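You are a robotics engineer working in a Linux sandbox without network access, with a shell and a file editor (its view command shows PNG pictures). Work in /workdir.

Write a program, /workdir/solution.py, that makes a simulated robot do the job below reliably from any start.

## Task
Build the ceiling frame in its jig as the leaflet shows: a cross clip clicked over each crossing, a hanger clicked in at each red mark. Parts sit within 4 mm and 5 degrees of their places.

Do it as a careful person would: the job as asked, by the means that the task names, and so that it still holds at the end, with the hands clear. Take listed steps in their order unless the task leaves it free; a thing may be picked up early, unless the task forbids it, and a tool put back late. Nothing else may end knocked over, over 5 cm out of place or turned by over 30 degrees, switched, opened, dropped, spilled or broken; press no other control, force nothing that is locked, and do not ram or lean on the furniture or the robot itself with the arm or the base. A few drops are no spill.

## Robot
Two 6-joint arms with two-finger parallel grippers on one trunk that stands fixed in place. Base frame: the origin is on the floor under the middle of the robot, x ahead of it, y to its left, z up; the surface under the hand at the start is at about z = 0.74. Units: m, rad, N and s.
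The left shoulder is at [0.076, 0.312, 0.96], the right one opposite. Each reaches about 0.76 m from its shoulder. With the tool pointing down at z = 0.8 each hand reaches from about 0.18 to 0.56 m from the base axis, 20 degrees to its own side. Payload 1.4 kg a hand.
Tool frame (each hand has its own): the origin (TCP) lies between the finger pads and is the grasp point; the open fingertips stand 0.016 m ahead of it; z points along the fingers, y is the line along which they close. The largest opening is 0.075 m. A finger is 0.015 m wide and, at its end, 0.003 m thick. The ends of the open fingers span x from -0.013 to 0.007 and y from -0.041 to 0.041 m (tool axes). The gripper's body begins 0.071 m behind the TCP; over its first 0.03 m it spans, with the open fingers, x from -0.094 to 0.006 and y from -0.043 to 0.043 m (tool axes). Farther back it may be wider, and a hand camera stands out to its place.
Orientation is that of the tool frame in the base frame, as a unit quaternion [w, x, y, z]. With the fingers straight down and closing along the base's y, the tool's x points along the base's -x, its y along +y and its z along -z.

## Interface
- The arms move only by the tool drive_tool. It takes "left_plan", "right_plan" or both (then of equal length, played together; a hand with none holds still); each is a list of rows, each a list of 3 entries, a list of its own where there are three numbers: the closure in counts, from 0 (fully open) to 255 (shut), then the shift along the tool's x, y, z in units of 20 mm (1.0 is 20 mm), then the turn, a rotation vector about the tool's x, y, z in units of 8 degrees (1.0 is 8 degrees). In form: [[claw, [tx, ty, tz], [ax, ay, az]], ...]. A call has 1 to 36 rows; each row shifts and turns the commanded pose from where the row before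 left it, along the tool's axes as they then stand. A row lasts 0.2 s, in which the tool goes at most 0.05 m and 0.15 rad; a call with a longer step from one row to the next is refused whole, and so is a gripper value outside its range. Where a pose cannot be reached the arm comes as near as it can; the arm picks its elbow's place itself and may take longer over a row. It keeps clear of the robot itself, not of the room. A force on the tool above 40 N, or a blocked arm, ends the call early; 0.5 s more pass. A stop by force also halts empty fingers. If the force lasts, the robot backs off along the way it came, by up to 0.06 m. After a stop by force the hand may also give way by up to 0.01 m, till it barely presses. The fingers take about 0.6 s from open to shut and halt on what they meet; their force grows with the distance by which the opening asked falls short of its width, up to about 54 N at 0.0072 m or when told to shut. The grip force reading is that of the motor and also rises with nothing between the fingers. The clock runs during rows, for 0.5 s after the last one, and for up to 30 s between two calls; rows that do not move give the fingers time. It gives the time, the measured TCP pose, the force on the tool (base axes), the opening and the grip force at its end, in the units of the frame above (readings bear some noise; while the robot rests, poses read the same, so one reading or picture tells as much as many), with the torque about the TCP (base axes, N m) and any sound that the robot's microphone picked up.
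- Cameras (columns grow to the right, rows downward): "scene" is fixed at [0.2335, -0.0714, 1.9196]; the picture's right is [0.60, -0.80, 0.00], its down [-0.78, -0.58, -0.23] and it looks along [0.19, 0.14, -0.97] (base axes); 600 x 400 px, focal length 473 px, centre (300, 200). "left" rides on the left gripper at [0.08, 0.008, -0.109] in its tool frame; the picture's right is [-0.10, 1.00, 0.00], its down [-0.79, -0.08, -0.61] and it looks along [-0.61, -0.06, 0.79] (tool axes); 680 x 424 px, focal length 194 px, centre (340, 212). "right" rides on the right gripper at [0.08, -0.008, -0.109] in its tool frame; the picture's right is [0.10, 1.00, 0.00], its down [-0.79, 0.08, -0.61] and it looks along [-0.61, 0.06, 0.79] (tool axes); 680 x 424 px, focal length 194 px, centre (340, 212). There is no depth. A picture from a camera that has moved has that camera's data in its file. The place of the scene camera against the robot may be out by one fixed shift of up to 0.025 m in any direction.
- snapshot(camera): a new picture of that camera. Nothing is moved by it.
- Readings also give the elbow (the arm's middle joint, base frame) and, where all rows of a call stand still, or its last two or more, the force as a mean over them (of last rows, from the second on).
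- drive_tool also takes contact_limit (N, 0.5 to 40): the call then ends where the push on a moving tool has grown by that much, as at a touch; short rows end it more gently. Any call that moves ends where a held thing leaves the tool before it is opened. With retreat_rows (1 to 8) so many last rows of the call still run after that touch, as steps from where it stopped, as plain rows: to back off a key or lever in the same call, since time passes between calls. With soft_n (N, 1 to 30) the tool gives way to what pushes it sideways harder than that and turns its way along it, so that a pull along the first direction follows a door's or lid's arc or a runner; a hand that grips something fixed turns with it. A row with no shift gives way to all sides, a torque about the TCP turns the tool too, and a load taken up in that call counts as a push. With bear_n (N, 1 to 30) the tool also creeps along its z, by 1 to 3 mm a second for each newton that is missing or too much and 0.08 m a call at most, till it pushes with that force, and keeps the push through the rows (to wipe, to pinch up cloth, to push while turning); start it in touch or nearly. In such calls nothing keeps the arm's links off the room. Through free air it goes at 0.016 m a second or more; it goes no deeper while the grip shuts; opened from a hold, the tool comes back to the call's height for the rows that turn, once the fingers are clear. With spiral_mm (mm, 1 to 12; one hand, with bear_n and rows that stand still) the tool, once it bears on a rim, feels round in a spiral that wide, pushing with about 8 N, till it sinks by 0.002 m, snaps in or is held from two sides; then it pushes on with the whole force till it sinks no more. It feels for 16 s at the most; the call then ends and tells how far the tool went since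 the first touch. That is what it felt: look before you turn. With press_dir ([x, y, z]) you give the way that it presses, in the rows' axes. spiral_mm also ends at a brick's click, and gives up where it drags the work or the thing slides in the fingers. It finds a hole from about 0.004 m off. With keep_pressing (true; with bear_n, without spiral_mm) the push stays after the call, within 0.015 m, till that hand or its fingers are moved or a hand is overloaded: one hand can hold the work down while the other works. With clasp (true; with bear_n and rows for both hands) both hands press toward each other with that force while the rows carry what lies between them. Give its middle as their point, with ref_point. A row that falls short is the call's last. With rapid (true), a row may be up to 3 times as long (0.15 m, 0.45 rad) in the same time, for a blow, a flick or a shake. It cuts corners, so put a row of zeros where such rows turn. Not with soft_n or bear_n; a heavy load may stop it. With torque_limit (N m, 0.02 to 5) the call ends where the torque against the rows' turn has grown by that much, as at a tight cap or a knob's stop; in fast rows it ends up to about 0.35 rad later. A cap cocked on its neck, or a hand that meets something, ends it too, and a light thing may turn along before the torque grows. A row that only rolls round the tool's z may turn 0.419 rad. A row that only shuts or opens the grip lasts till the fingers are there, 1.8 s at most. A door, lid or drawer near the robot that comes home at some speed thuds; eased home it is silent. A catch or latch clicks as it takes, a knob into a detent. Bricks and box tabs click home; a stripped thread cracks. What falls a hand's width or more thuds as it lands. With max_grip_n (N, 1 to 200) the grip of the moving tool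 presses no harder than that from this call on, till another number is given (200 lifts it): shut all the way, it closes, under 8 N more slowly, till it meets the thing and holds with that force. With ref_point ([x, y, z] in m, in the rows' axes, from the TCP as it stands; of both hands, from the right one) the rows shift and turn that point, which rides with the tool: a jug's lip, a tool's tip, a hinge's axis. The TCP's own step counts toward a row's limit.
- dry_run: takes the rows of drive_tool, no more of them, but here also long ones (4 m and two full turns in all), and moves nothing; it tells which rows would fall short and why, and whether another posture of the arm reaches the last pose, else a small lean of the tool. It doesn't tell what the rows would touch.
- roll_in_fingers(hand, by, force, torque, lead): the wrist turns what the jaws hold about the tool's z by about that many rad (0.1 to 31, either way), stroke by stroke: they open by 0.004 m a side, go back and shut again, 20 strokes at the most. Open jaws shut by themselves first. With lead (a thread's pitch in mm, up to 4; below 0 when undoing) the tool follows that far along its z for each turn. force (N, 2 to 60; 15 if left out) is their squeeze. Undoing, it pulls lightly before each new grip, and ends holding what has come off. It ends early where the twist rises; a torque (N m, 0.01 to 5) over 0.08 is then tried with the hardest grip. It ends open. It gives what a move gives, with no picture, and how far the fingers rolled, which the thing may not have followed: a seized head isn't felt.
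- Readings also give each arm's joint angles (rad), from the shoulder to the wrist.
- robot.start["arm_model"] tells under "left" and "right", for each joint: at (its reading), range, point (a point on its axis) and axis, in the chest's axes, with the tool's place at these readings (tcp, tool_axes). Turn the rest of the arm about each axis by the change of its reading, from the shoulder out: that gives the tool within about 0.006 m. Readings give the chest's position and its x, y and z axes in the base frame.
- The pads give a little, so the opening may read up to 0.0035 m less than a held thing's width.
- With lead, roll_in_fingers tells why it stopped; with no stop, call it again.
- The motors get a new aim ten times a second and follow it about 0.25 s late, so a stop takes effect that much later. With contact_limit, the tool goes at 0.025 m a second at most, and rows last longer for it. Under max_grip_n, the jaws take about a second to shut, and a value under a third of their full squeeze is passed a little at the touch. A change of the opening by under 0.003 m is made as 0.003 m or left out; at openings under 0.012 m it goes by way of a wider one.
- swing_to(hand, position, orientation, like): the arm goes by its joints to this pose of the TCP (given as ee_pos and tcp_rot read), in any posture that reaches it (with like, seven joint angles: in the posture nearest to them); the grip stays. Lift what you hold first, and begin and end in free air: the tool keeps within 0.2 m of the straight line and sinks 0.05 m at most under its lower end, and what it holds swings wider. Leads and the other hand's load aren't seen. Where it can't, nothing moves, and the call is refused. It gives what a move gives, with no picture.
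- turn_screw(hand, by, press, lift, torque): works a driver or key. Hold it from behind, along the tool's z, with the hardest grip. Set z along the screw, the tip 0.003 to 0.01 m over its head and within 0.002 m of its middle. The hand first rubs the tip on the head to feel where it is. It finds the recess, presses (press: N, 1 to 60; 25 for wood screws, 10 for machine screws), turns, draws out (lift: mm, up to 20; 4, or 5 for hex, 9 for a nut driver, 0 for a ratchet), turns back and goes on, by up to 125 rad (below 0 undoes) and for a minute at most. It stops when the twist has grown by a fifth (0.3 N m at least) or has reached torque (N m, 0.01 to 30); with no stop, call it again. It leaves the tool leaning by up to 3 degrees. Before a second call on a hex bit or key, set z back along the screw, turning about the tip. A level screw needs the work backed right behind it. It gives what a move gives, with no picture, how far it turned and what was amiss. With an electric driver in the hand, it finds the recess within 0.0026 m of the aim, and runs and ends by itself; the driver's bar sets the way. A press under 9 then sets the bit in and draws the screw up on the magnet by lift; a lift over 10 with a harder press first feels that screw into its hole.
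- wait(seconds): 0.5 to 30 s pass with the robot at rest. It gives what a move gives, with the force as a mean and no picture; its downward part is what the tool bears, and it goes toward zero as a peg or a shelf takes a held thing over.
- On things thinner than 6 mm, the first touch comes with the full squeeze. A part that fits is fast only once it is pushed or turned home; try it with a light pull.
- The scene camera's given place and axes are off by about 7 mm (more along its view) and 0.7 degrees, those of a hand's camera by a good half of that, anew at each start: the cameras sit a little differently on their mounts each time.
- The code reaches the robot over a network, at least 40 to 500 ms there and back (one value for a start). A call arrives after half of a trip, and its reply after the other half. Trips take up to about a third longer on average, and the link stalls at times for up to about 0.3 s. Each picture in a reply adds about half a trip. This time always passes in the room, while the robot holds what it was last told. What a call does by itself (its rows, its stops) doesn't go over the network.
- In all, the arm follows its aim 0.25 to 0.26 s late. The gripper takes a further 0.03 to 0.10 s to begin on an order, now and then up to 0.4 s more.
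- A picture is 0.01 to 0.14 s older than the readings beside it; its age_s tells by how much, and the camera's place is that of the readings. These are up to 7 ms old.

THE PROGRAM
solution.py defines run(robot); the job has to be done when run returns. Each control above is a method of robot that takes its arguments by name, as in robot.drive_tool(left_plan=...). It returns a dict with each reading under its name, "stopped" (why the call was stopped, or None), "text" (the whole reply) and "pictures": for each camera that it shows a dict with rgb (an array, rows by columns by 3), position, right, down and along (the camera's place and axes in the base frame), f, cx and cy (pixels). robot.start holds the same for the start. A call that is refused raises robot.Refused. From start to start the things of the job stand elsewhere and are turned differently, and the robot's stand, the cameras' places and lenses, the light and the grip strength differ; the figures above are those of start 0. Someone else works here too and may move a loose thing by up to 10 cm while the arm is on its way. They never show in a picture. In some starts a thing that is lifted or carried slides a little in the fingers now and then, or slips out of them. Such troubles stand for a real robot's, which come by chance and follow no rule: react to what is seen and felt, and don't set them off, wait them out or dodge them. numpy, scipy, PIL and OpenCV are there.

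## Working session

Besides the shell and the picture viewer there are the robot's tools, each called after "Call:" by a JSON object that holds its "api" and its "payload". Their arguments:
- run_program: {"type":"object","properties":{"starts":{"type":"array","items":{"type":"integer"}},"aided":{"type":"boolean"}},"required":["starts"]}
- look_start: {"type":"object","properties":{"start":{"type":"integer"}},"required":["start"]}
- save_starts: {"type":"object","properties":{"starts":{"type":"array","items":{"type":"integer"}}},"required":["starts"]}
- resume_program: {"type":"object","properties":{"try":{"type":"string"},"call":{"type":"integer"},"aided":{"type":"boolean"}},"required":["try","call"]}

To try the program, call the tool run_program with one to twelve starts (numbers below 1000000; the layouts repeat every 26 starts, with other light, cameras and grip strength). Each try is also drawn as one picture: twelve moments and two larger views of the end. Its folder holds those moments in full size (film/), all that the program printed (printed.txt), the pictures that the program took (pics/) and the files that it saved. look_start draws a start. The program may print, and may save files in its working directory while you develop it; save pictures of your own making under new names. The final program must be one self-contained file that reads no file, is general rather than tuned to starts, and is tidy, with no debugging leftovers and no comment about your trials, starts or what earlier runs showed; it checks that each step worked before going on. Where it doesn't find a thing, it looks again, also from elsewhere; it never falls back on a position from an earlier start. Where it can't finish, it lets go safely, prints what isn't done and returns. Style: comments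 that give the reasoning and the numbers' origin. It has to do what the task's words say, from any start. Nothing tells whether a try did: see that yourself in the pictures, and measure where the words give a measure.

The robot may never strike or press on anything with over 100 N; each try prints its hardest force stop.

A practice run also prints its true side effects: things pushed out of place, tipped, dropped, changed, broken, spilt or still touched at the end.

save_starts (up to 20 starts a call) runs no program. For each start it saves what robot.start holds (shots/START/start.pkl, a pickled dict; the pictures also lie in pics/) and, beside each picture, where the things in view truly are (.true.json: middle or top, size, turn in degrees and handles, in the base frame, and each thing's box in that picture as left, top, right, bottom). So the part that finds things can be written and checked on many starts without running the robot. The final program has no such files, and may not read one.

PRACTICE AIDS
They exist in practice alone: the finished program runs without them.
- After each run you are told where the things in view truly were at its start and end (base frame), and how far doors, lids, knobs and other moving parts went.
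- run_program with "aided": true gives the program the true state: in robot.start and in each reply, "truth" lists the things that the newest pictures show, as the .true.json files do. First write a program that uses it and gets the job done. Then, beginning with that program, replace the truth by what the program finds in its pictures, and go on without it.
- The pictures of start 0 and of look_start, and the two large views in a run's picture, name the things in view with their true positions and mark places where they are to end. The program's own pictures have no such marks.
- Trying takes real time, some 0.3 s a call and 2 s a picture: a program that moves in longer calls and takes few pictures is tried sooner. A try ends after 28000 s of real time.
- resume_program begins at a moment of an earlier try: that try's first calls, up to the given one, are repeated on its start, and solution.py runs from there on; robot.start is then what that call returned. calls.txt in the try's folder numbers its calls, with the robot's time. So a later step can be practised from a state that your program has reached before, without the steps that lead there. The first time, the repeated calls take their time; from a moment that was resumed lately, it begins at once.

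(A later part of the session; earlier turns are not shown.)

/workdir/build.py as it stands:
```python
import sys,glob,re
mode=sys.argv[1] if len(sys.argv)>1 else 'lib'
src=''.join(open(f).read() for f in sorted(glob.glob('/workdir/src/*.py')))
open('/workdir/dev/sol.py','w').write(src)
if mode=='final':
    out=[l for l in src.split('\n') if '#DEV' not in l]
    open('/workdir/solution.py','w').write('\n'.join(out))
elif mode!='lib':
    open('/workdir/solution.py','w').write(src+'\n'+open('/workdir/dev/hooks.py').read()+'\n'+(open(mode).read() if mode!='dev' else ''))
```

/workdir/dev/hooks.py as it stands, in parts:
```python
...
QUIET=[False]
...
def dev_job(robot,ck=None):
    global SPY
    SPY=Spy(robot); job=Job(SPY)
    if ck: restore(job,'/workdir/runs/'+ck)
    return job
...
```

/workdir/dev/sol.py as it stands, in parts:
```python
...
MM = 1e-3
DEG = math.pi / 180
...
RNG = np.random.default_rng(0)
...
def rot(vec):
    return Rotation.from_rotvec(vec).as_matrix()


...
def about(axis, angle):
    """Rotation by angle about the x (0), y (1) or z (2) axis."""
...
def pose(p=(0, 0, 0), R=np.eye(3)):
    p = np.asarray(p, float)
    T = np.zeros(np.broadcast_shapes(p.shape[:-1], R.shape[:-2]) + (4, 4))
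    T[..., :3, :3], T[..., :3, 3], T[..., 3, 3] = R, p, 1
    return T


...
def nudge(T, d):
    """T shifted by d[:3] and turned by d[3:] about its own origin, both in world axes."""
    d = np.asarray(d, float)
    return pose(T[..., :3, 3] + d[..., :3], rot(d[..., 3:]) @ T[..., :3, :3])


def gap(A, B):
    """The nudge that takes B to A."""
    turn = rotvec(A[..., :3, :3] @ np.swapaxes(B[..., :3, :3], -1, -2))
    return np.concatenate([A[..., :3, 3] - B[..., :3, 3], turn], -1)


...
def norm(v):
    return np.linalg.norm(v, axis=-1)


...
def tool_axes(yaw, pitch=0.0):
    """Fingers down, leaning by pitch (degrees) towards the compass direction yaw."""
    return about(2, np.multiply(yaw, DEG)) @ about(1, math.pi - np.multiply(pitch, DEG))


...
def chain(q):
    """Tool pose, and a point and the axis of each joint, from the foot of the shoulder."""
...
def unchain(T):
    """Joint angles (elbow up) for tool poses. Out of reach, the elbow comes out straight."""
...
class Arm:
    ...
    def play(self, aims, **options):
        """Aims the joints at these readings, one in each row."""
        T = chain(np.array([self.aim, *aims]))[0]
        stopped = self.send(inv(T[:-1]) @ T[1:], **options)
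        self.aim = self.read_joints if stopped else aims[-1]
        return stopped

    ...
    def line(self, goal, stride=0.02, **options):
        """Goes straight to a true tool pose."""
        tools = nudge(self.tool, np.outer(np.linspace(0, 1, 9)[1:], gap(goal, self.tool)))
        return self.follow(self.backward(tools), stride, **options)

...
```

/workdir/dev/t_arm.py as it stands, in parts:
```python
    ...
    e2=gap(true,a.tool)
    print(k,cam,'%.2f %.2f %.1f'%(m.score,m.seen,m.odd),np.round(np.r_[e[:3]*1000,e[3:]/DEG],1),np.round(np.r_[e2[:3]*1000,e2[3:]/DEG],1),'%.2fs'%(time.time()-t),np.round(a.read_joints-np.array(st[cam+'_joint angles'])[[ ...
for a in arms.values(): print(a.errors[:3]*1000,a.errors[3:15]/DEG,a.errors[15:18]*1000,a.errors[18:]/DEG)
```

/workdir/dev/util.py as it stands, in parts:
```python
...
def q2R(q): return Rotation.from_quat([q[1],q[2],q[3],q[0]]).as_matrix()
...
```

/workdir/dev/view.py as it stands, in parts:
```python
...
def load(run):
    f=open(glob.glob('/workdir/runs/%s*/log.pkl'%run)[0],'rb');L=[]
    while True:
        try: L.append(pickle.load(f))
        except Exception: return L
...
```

View /workdir/v/a.png

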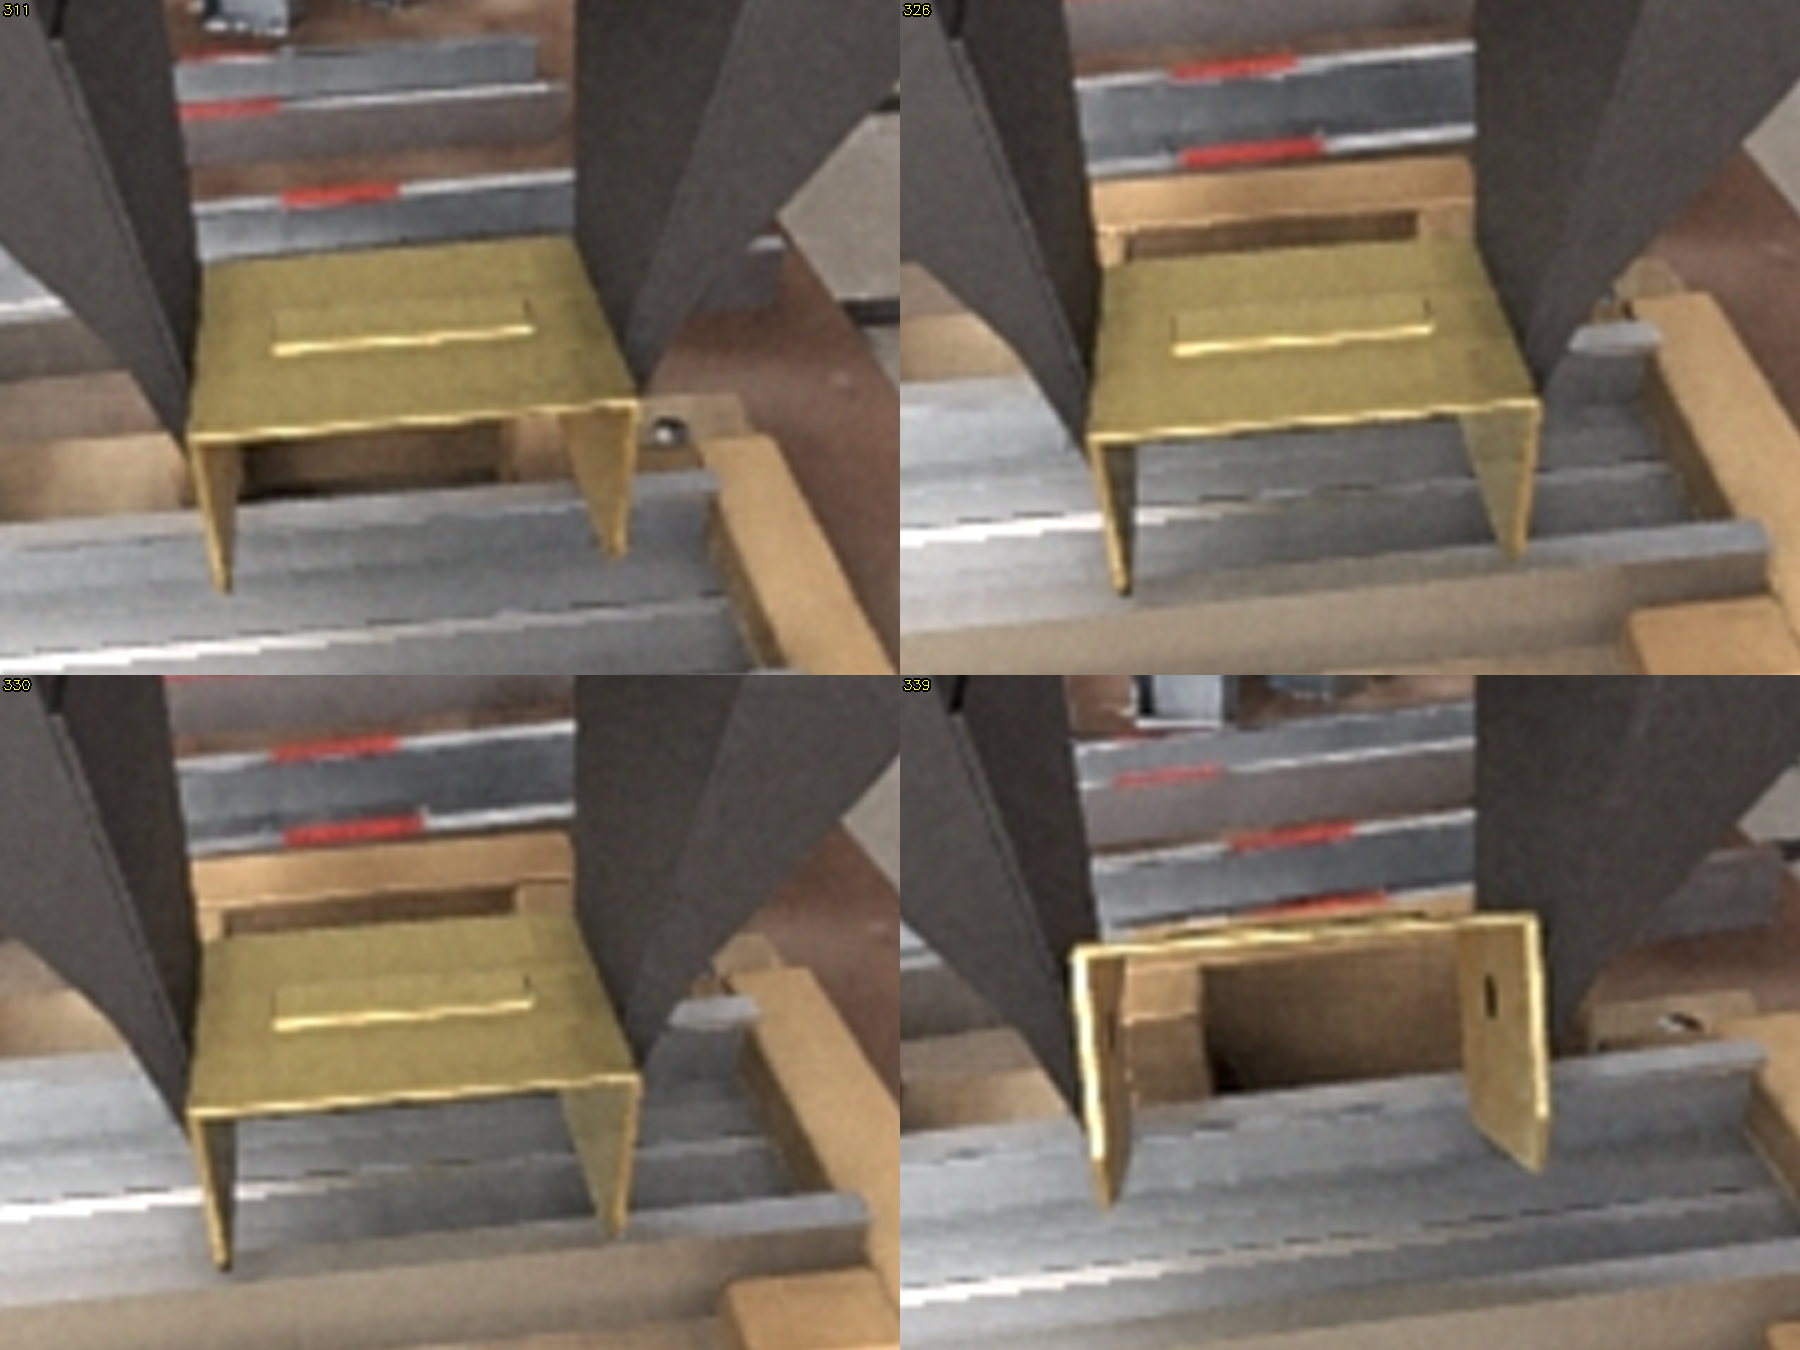

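```bash
cd /workdir/dev; cat > t_fric2.py <<'E'
from view import *
for run,start in (('007',23),):
  L=load(run)
  st=pickle.load(open('/workdir/shots/%d/start.pkl'%start,'rb'))
  def P(o,h): return pose(np.array(o[h+'_ee_pos'])-[0.06,0.3*(1 if h=='left' else -1),0.96],q2R(o[h+'_tcp_rot']))
  cmd={h:P(st,h) for h in('left','right')}; out=[]
  for r in L:
    if r[0]=='call' and r[2]=='drive_tool':
        for h in cmd:
            if h+'_plan' in r[3]:
                for c,t,a in r[3][h+'_plan']: prev=cmd[h]; cmd[h]=cmd[h]@pose(np.array(t)*.02,rot(np.array(a)*8*DEG))
                qc=unchain(cmd[h]); qr=unchain(P(r[4],h)); d=qc-unchain(prev)
                if abs(d[1])>.02 and abs(r[4][h+'_torque'][0])+abs(r[4][h+'_torque'][1])<.15: out.append((h,norm(cmd[h][:2,3]),np.sign(d[1]),(qc-qr)[1]*1000,(gap(cmd[h],P(r[4],h))[2])*1000,r[4][h+'_gripper_force']>20))
  for h in cmd:
    for s in(1,-1): print(h,s,' '.join('%.2f:%.0f/%.0f%s'%(o[1],o[3],o[4],'*'*o[5]) for o in sorted(out) if o[0]==h and o[2]==s))
E
python t_fric2.py
```

```text
left 1 0.30:2/-3 0.30:5/-3 0.34:0/0* 0.34:0/-0* 0.37:5/-2 0.37:5/-4 0.40:5/-1* 0.40:3/1* 0.43:7/-2 0.47:6/-1 0.48:-4/0* 0.51:3/-4 0.51:-4/-2
left -1 0.29:-9/0 0.30:-5/-0 0.30:-10/4* 0.34:-10/3 0.37:-10/5* 0.40:-10/4 0.48:-7/4 0.51:-17/10*
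right 1 0.35:6/-1 0.35:5/-2 0.36:8/-2 0.36:5/-1 0.37:2/-3 0.46:6/-1 0.50:-0/-1 0.54:-12/4*
right -1 0.32:-5/-0 0.32:-6/1 0.35:-9/7* 0.36:-10/7*
```

```bash
cd /workdir/dev; cat > t_z.py <<'E'
from view import *
L=load(sys.argv[1]); h=sys.argv[2]; lo,hi=int(sys.argv[3]),int(sys.argv[4]); cmd=None
def P(o,h): return pose(np.array(o[h+'_ee_pos'])-[0.06,0.3*(1 if h=='left' else -1),0.96],q2R(o[h+'_tcp_rot']))
for r in L:
    if r[0]=='call' and r[2]=='drive_tool' and lo<=r[1]<=hi and h+'_plan' in r[3]:
        if cmd is None: cmd=P(r[4],h); T0=cmd; continue
        for c,t,a in r[3][h+'_plan']: cmd=cmd@pose(np.array(t)*.02,rot(np.array(a)*8*DEG))
        print(r[1],len(r[3][h+'_plan']),'cmd',gap(cmd,T0)[:3]*1000,'read',gap(P(r[4],h),T0)[:3]*1000,'qc',(unchain(cmd)-unchain(T0))[1:4]*1000,'q',np.array(r[4][h+'_joint angles'])[[1,3,4]]*1000,r[4]['stopped'] or '')
    if r[0]=='fit' and lo<=r[1]<=hi and r[2]=='jig': print('      jig fit',r[1],gap(r[7],r[4])/np.repeat([MM,DEG],3),r[8])
E
python t_z.py 010 right 270 290
```

```text
      jig fit 270 [ 0.54  1.78  0.94  0.17  0.3  -0.08] 0.8731459106854572
272 9 cmd [ 0.3  -0.56 -3.9 ] read [ -1.6  -2.5 -10. ] qc [ 16.03 -16.74   8.17] q [1175.  672. 1077.] 
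      jig fit 273 [-0.57  0.68  0.23  0.14  0.29 -0.06] 0.894012759946617
274 9 cmd [1.31 1.   1.87] read [2.2 1.  0. ] qc [ 13.99 -34.8   20.13] q [1189.  606. 1117.] 
275 9 cmd [-1.42 -0.92 -2.39] read [-1.2 -1.9 -6.6] qc [ -7.86  24.6  -13.74] q [1166.  677. 1079.] 
      jig fit 276 [ 0.67  0.61  0.37  0.11  0.3  -0.13] 0.8694509205865174
277 9 cmd [ 0.07 -0.18 -0.06] read [-1.5 -0.1 -0.2] qc [ 0.92 -1.61  1.27] q [1164.  651. 1098.] 
278 9 cmd [ 1.89 -1.22 -4.14] read [  0.3  -3.3 -10. ] qc [ 14.76 -12.97   2.97] q [1183.  656. 1089.] 
      jig fit 279 [-0.01  0.58  0.48  0.15  0.39 -0.01] 0.8905625624354925
280 18 cmd [ -1.72  -2.53 -21.21] read [ -0.1  -1.6 -21.4] qc [ 22.55  38.11 -41.48] q [1190.  686. 1049.] 
281 3 cmd [ -3.59  -4.36 -29.56] read [ -0.5  -0.9 -23.4] qc [ 32.13  51.44 -51.8 ] q [1189.  698. 1037.] 
      jig fit 282 [-0.09  0.69  0.23  0.16  0.51  0.03] 0.8044319496702431
283 10 cmd [1.49 0.79 1.3 ] read [ 2.1 -1.3  2.3] qc [  8.53 -21.62  10.08] q [1164.  644. 1101.] 
      jig fit 284 [ 1.33  0.02  0.74  0.04  0.14 -0.2 ] 0.8585301515786037
285 9 cmd [ 0.3   0.27 -4.98] read [ 0.1  0.2 -7.4] qc [ 15.99 -12.14   1.03] q [1194.  623. 1105.] 
286 9 cmd [ 1.09 -1.77 -1.55] read [-0.4 -2.9 -4.3] qc [-1.69  9.34 -6.43] q [1171.  656. 1094.] 
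      jig fit 287 [-0.64  1.28 -0.01  0.24  0.36  0.02] 0.8584607367975868
288 18 cmd [ -2.2   -3.07 -24.76] read [ -0.5  -1.5 -18.9] qc [ 22.67  51.82 -53.19] q [1182.  695. 1047.] 
289 3 cmd [ -4.07  -4.93 -33.1 ] read [ -0.8  -2.1 -23.7] qc [ 32.71  64.26 -63.06] q [1180.  716. 1025.] 
      jig fit 290 [-0.11  0.1  -0.25  0.24  0.52 -0.06] 0.8139860127987647
```

```bash
cd /workdir; cat > dev/x3.py <<'E'
def run(robot):
    QUIET[0]=True
    job=dev_job(robot,'010_start23/ck310.pkl'); a=job.arms[1]; job.held=None
    fade=[1.2,-1.2,1.1,-1,.85,-.7,.55,-.4,.25,0]
    for r,pitch in ((.56,20),(.45,0),(.3,0)):
      a.line(pose(a.foot+about(2,-.5)[:,0]*r+[0,0,-.13],tool_axes(-28,pitch)),.03); print(r,a.read_joints)
      for A in ([9,14,14,-14,9,9],[11,22,20,-14,9,9],[13,32,26,-14,9,9]):
        A=np.array(A)*1e-3; q0=a.read_joints; a.aim=q0; T0=chain(q0)[0]; E=[]
        for k in range(7):
            goal=nudge(T0,np.r_[RNG.normal(size=2)*.002,.004*(-1)**k,RNG.normal(size=3)*.005]); q=unchain(goal)
            a.play([q]+[q+A*c for c in fade]); E.append(gap(chain(a.read_joints)[0],goal))
        E=np.array(E); print(A*1000,'sd',E[:,:3].std(0)*1000,E[:,3:].std(0)/DEG,'z',E[:,2]*1000)
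E
python build.py dev/x3.py
```

```text
(no output)
```

Call:
{"api": "resume_program", "payload": {"try": "010_start23", "call": 310}}

```text
start 23: the program crashed; ended at 537 s after 38 calls; force stops 0; side effects: cf clip2 is still touched; picture: runs/012_start23/film.png
truly, at the start (base frame, m): short ceiling channel middle [0.362, 0.318, 0.749], turned 1.0 degrees; short ceiling channel middle [0.566, 0.396, 0.749], turned -178.0 degrees; short ceiling channel middle [0.346, 0.536, 0.749], turned 90.0 degrees; long ceiling channel middle [0.389, -0.179, 0.749], turned 0.0 degrees; long ceiling channel middle [0.423, -0.276, 0.749], turned 1.0 degrees; gold cross clip middle [0.59, 0.269, 0.755], turned -175.0 degrees; gold cross clip middle [0.581, 0.194, 0.755], turned 102.0 degrees; gold cross clip middle [0.586, 0.116, 0.755], turned -173.0 degrees; gold cross clip middle [0.596, 0.042, 0.755], turned 30.0 degrees; gold cross clip middle [0.594, -0.078, 0.755], turned -9.0 degrees; gold cross clip middle [0.615, -0.18, 0.755], turned 102.0 degrees; ceiling hanger middle [0.272, -0.421, 0.753], turned -135.0 degrees; ceiling hanger middle [0.341, -0.41, 0.753], turned -110.0 degrees; ceiling hanger middle [0.419, -0.386, 0.753], turned -85.0 degrees; ceiling hanger middle [0.515, -0.457, 0.753], turned -98.0 degrees
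truly, at the end (base frame, m): short ceiling channel middle [0.385, 0.075, 0.761], turned 0.0 degrees; short ceiling channel middle [0.386, 0.199, 0.761], turned -180.0 degrees; short ceiling channel middle [0.386, -0.05, 0.761], turned 0.0 degrees; long ceiling channel middle [0.389, -0.175, 0.749], turned 3.0 degrees; long ceiling channel middle [0.423, -0.276, 0.749], turned 1.0 degrees; gold cross clip middle [0.59, 0.269, 0.755], turned -175.0 degrees; gold cross clip middle [0.324, -0.046, 0.815], turned 0.0 degrees; gold cross clip middle [0.586, 0.116, 0.755], turned -173.0 degrees; gold cross clip middle [0.596, 0.042, 0.755], turned 30.0 degrees; gold cross clip middle [0.594, -0.078, 0.755], turned -9.0 degrees; gold cross clip middle [0.615, -0.18, 0.755], turned 102.0 degrees; ceiling hanger middle [0.272, -0.421, 0.753], turned -135.0 degrees; ceiling hanger middle [0.341, -0.41, 0.753], turned -110.0 degrees; ceiling hanger middle [0.419, -0.386, 0.753], turned -85.0 degrees; ceiling hanger middle [0.515, -0.457, 0.753], turned -98.0 degrees
 the shoulder); short by 0.007 m and 0.017 rad)
[  9.  14.  14. -14.   9.   9.] sd [0.42 0.42 0.74] [0.09 0.26 0.07] z [-3.9 -3.3 -3.3 -3.6 -4.  -1.6 -3.3]
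   [319] right hand out of reach, approached as far as the arm can: row 1 (row 1: joint 4 at its end (1 is at the shoulder); short by 0.003 m and 0.0 rad)
   [321] right hand out of reach, approached as far as the arm can: row 1 (row 1: joint 4 at its end (1 is at the shoulder); short by 0.003 m and 0.0 rad)
   [325] right hand out of reach, approached as far as the arm can: row 3 (row 3: joint 4 at its end (1 is at the shoulder); short by 0.007 m and 0.017 rad)
[ 11.  22.  20. -14.   9.   9.] sd [0.33 0.42 0.99] [0.15 0.18 0.15] z [-3.4 -2.  -5.3 -4.3 -4.7 -3.7 -3.4]
   [326] right hand out of reach, approached as far as the arm can: row 1 (row 1: joint 4 at its end (1 is at the shoulder); short by 0.004 m and 0.0 rad)
   [330] right hand out of reach, approached as far as the arm can: row 3 (row 3: joint 4 at its end (1 is at the shoulder); short by 0.007 m and 0.017 rad)
[ 13.  32.  26. -14.   9.   9.] sd [0.62 0.48 1.7 ] [0.38 0.53 0.15] z [-2.7 -2.  -2.4 -2.   0.9  1.6  0.8]
0.45 [-0.45  1.    0.84  1.21  0.03  0.02]
[  9.  14.  14. -14.   9.   9.] sd [0.71 0.7  1.56] [0.08 0.19 0.05] z [-2.3  1.2 -2.9 -2.8 -1.4  0.9 -0.8]
[ 11.  22.  20. -14.   9.   9.] sd [1.03 0.86 1.84] [0.13 0.23 0.12] z [ 1.3 -3.1 -2.6  1.9  0.3  0.2 -2.1]
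Traceback (most recent call last):
  File "solution.py", line 1160, in run
    a.play([q]+[q+A*c for c in fade]); E.append(gap(chain(a.read_joints)[0],goal))
    ~~~~~~^^^^^^^^^^^^^^^^^^^^^^^^^^^
  File "solution.py", line 589, in play
    stopped = self.send(inv(T[:-1]) @ T[1:], **options)
  File "solution.py", line 581, in send
    stopped = self.link.drive({f"{self.hand}_plan": rows[k:k + 36], **options})
  File "solution.py", line 656, in drive
    self.state = self.robot.drive_tool(**arguments)
                 ~~~~~~~~~~~~~~~~~~~~~^^^^^^^^^^^^^
  File "solution.py", line 1091, in call
    o=fn(**kw); s.n+=1
Refused: row 3 steps farther than a row can; nothing moved
```

```bash
cd /workdir; cat > dev/x3.py <<'E'
def run(robot):
    QUIET[0]=True
    job=dev_job(robot); a=job.arms[1]
    A=np.array([9,14,14,-14,9,9]); B=np.array([-14,-30,-25,25,-16,-16])
    pats={'fade':np.outer([0,1.3,-1.1,.9,-.75,.6,-.45,.3,0],A),'bias':np.outer([1,1,.66,.33,0],B),'slow':np.outer([1,1,.8,.6,.45,.3,.15,0],B),'quick':np.outer([1,1,.5,0],B)}
    for r,pitch in ((.53,20),(.42,0),(.3,0)):
      a.line(pose(a.foot+about(2,-.1)[:,0]*r+[0,0,-.1],tool_axes(-6,pitch)),.03); print(r,a.read_joints)
      for name,pat in pats.items():
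        q0=a.read_joints; a.aim=q0; T0=chain(q0)[0]; E=[]
        for k in range(10):
            goal=nudge(T0,np.r_[RNG.normal(size=2)*.002,.003*(-1)**k,RNG.normal(size=3)*.005]); q=unchain(goal)
            a.play(q+pat*1e-3); E.append(gap(chain(a.read_joints)[0],goal))
        E=np.array(E); print(name,'sd',E[:,:3].std(0)*1000,E[:,3:].std(0)/DEG)
E
python build.py dev/x3.py
```

```text
(no output)
```

Call:
{"api": "run_program", "payload": {"starts": [7,22]}}

```text
start 7: the program ran to its end; ended at 236 s after 123 calls; force stops 0; side effects: none; picture: runs/013_start7/film.png
truly, at the start (base frame, m): short ceiling channel middle [0.384, 0.431, 0.749], turned 1.0 degrees; short ceiling channel middle [0.391, 0.508, 0.749], turned 5.0 degrees; short ceiling channel middle [0.377, 0.662, 0.749], turned -41.0 degrees; long ceiling channel middle [0.414, -0.061, 0.749], turned 3.0 degrees; long ceiling channel middle [0.392, -0.15, 0.749], turned 1.0 degrees; gold cross clip middle [0.568, 0.435, 0.755], turned -144.0 degrees; gold cross clip middle [0.601, 0.36, 0.755], turned -85.0 degrees; gold cross clip middle [0.615, 0.282, 0.755], turned 21.0 degrees; gold cross clip middle [0.598, 0.212, 0.755], turned -164.0 degrees; gold cross clip middle [0.605, 0.107, 0.755], turned 39.0 degrees; gold cross clip middle [0.643, -0.137, 0.755], turned -62.0 degrees; ceiling hanger middle [0.316, -0.315, 0.753], turned -99.0 degrees; ceiling hanger middle [0.378, -0.274, 0.753], turned 88.0 degrees; ceiling hanger middle [0.452, -0.252, 0.753], turned 82.0 degrees; ceiling hanger middle [0.585, -0.25, 0.753], turned -16.0 degrees
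truly, at the end (base frame, m): short ceiling channel middle [0.384, 0.431, 0.749], turned 1.0 degrees; short ceiling channel middle [0.391, 0.508, 0.749], turned 5.0 degrees; short ceiling channel middle [0.377, 0.662, 0.749], turned -41.0 degrees; long ceiling channel middle [0.414, -0.061, 0.749], turned 3.0 degrees; long ceiling channel middle [0.392, -0.15, 0.749], turned 1.0 degrees; gold cross clip middle [0.568, 0.435, 0.755], turned -144.0 degrees; gold cross clip middle [0.601, 0.36, 0.755], turned -85.0 degrees; gold cross clip middle [0.615, 0.282, 0.755], turned 21.0 degrees; gold cross clip middle [0.598, 0.212, 0.755], turned -164.0 degrees; gold cross clip middle [0.605, 0.107, 0.755], turned 39.0 degrees; gold cross clip middle [0.643, -0.137, 0.755], turned -62.0 degrees; ceiling hanger middle [0.316, -0.315, 0.753], turned -99.0 degrees; ceiling hanger middle [0.378, -0.274, 0.753], turned 88.0 degrees; ceiling hanger middle [0.452, -0.252, 0.753], turned 82.0 degrees; ceiling hanger middle [0.585, -0.25, 0.753], turned -16.0 degrees
0.53 [-0.1   0.97  0.88  0.95 -0.   -0.  ]
fade sd [0.69 0.81 1.73] [0.14 0.17 0.1 ]
bias sd [0.54 0.66 0.94] [0.1  0.12 0.17]
slow sd [0.58 0.54 1.16] [0.11 0.2  0.12]
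quick sd [0.66 0.35 1.21] [0.15 0.17 0.12]
0.42 [-0.1   0.85  1.12  1.18  0.    0.01]
fade sd [0.66 0.45 1.34] [0.1  0.17 0.11]
bias sd [0.47 0.57 0.72] [0.09 0.14 0.2 ]
slow sd [0.58 0.37 1.05] [0.1  0.16 0.11]
quick sd [0.45 0.63 1.09] [0.08 0.18 0.11]
0.3 [-0.1   0.39  1.87  0.89 -0.    0.  ]
fade sd [0.72 0.36 0.54] [0.09 0.13 0.1 ]
bias sd [0.54 0.42 0.47] [0.13 0.17 0.08]
slow sd [0.4  0.69 0.54] [0.07 0.06 0.2 ]
quick sd [0.5  0.56 0.45] [0.08 0.11 0.12]

start 22: the program ran to its end; ended at 267 s after 123 calls; force stops 0; side effects: none; picture: runs/013_start22/film.png
truly, at the start (base frame, m): short ceiling channel middle [0.319, 0.311, 0.749], turned 3.0 degrees; short ceiling channel middle [0.311, 0.405, 0.749], turned -4.0 degrees; short ceiling channel middle [0.374, 0.55, 0.749], turned -159.0 degrees; long ceiling channel middle [0.346, -0.185, 0.749], turned -1.0 degrees; long ceiling channel middle [0.365, -0.257, 0.749], turned 1.0 degrees; gold cross clip middle [0.537, 0.304, 0.755], turned 5.0 degrees; gold cross clip middle [0.53, 0.207, 0.755], turned -140.0 degrees; gold cross clip middle [0.563, 0.125, 0.755], turned -100.0 degrees; gold cross clip middle [0.533, 0.038, 0.755], turned 3.0 degrees; gold cross clip middle [0.543, -0.065, 0.755], turned -8.0 degrees; gold cross clip middle [0.532, -0.121, 0.755], turned 3.0 degrees; ceiling hanger middle [0.234, -0.338, 0.753], turned 179.0 degrees; ceiling hanger middle [0.325, -0.34, 0.792], turned -94.0 degrees; ceiling hanger middle [0.419, -0.435, 0.753], turned -84.0 degrees; ceiling hanger middle [0.405, -0.336, 0.753], turned -44.0 degrees; leaflet middle [0.708, 0.042, 0.873], turned -87.0 degrees
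truly, at the end (base frame, m): short ceiling channel middle [0.319, 0.311, 0.749], turned 3.0 degrees; short ceiling channel middle [0.311, 0.405, 0.749], turned -4.0 degrees; short ceiling channel middle [0.374, 0.55, 0.749], turned -159.0 degrees; long ceiling channel middle [0.346, -0.185, 0.749], turned -1.0 degrees; long ceiling channel middle [0.365, -0.257, 0.749], turned 1.0 degrees; gold cross clip middle [0.537, 0.304, 0.755], turned 5.0 degrees; gold cross clip middle [0.53, 0.207, 0.755], turned -140.0 degrees; gold cross clip middle [0.563, 0.125, 0.755], turned -100.0 degrees; gold cross clip middle [0.533, 0.038, 0.755], turned 3.0 degrees; gold cross clip middle [0.543, -0.065, 0.755], turned -8.0 degrees; gold cross clip middle [0.532, -0.121, 0.755], turned 3.0 degrees; ceiling hanger middle [0.234, -0.338, 0.753], turned 179.0 degrees; ceiling hanger middle [0.325, -0.34, 0.792], turned -94.0 degrees; ceiling hanger middle [0.419, -0.435, 0.753], turned -84.0 degrees; ceiling hanger middle [0.405, -0.336, 0.753], turned -44.0 degrees; leaflet middle [0.708, 0.042, 0.873], turned -87.0 degrees
0.53 [-0.1   0.97  0.87  0.95  0.    0.01]
fade sd [0.74 0.72 1.18] [0.07 0.11 0.07]
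bias sd [0.52 0.57 1.46] [0.09 0.23 0.08]
slow sd [0.71 0.58 1.09] [0.15 0.18 0.11]
quick sd [0.96 0.7  1.74] [0.1  0.27 0.13]
0.42 [-0.1   0.85  1.12  1.18  0.    0.01]
fade sd [0.38 0.66 0.82] [0.07 0.11 0.11]
bias sd [0.67 0.47 0.63] [0.09 0.14 0.13]
slow sd [0.7  0.64 0.73] [0.12 0.2  0.14]
quick sd [0.67 0.53 1.  ] [0.09 0.2  0.1 ]
0.3 [-0.1   0.39  1.87  0.9   0.    0.01]
fade sd [0.59 0.46 0.76] [0.11 0.14 0.09]
bias sd [0.46 0.4  0.6 ] [0.07 0.1  0.16]
slow sd [0.36 0.76 0.62] [0.11 0.11 0.18]
quick sd [0.76 0.51 0.74] [0.13 0.17 0.14]
```

```bash
cd /workdir; ls -l --time-style=full-iso runs/013_start7 runs/013_start22 | cut -c24-; nproc; ps aux --sort=-%cpu | head -5 | cut -c1-150
```

```text
t    2674 1970-01-01 00:00:00.000000000 +0000 calls.txt
t    4096 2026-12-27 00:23:07.335786352 +0000 film
t 1463700 1970-01-01 00:00:00.000000000 +0000 film.png
t  281534 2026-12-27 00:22:41.630932205 +0000 log.pkl
t    4096 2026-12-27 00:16:38.234616267 +0000 pics
t     635 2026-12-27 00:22:41.630932205 +0000 printed.txt
t   57775 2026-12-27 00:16:37.706248378 +0000 solution.py



t    2669 1970-01-01 00:00:00.000000000 +0000 calls.txt
t    4096 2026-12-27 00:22:37.059785415 +0000 film
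t 1651760 1970-01-01 00:00:00.000000000 +0000 film.png
t  282378 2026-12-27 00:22:11.880976770 +0000 log.pkl
t    4096 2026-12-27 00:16:34.807844956 +0000 pics
t     635 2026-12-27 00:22:11.880976770 +0000 printed.txt
t   57775 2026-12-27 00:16:34.273983592 +0000 solution.py
2
USER       PID %CPU %MEM    VSZ   RSS TTY      STAT START   TIME COMMAND
root      2744  0.2  0.0      0     0 ?        I    00:16   0:01 [kdamond.0]
root         1  0.2  0.3  65080 13152 ?        S<Ll Dec26   0:17 /process_api --firecracker-init --addr 0.0.0.0:2024 --max-ws-buffer-size 32768 --bloc
root      2188  0.0  0.0      0     0 ?        I    Dec26   0:00 [kworker/0:0-cgroup_pidlist_destroy]
```

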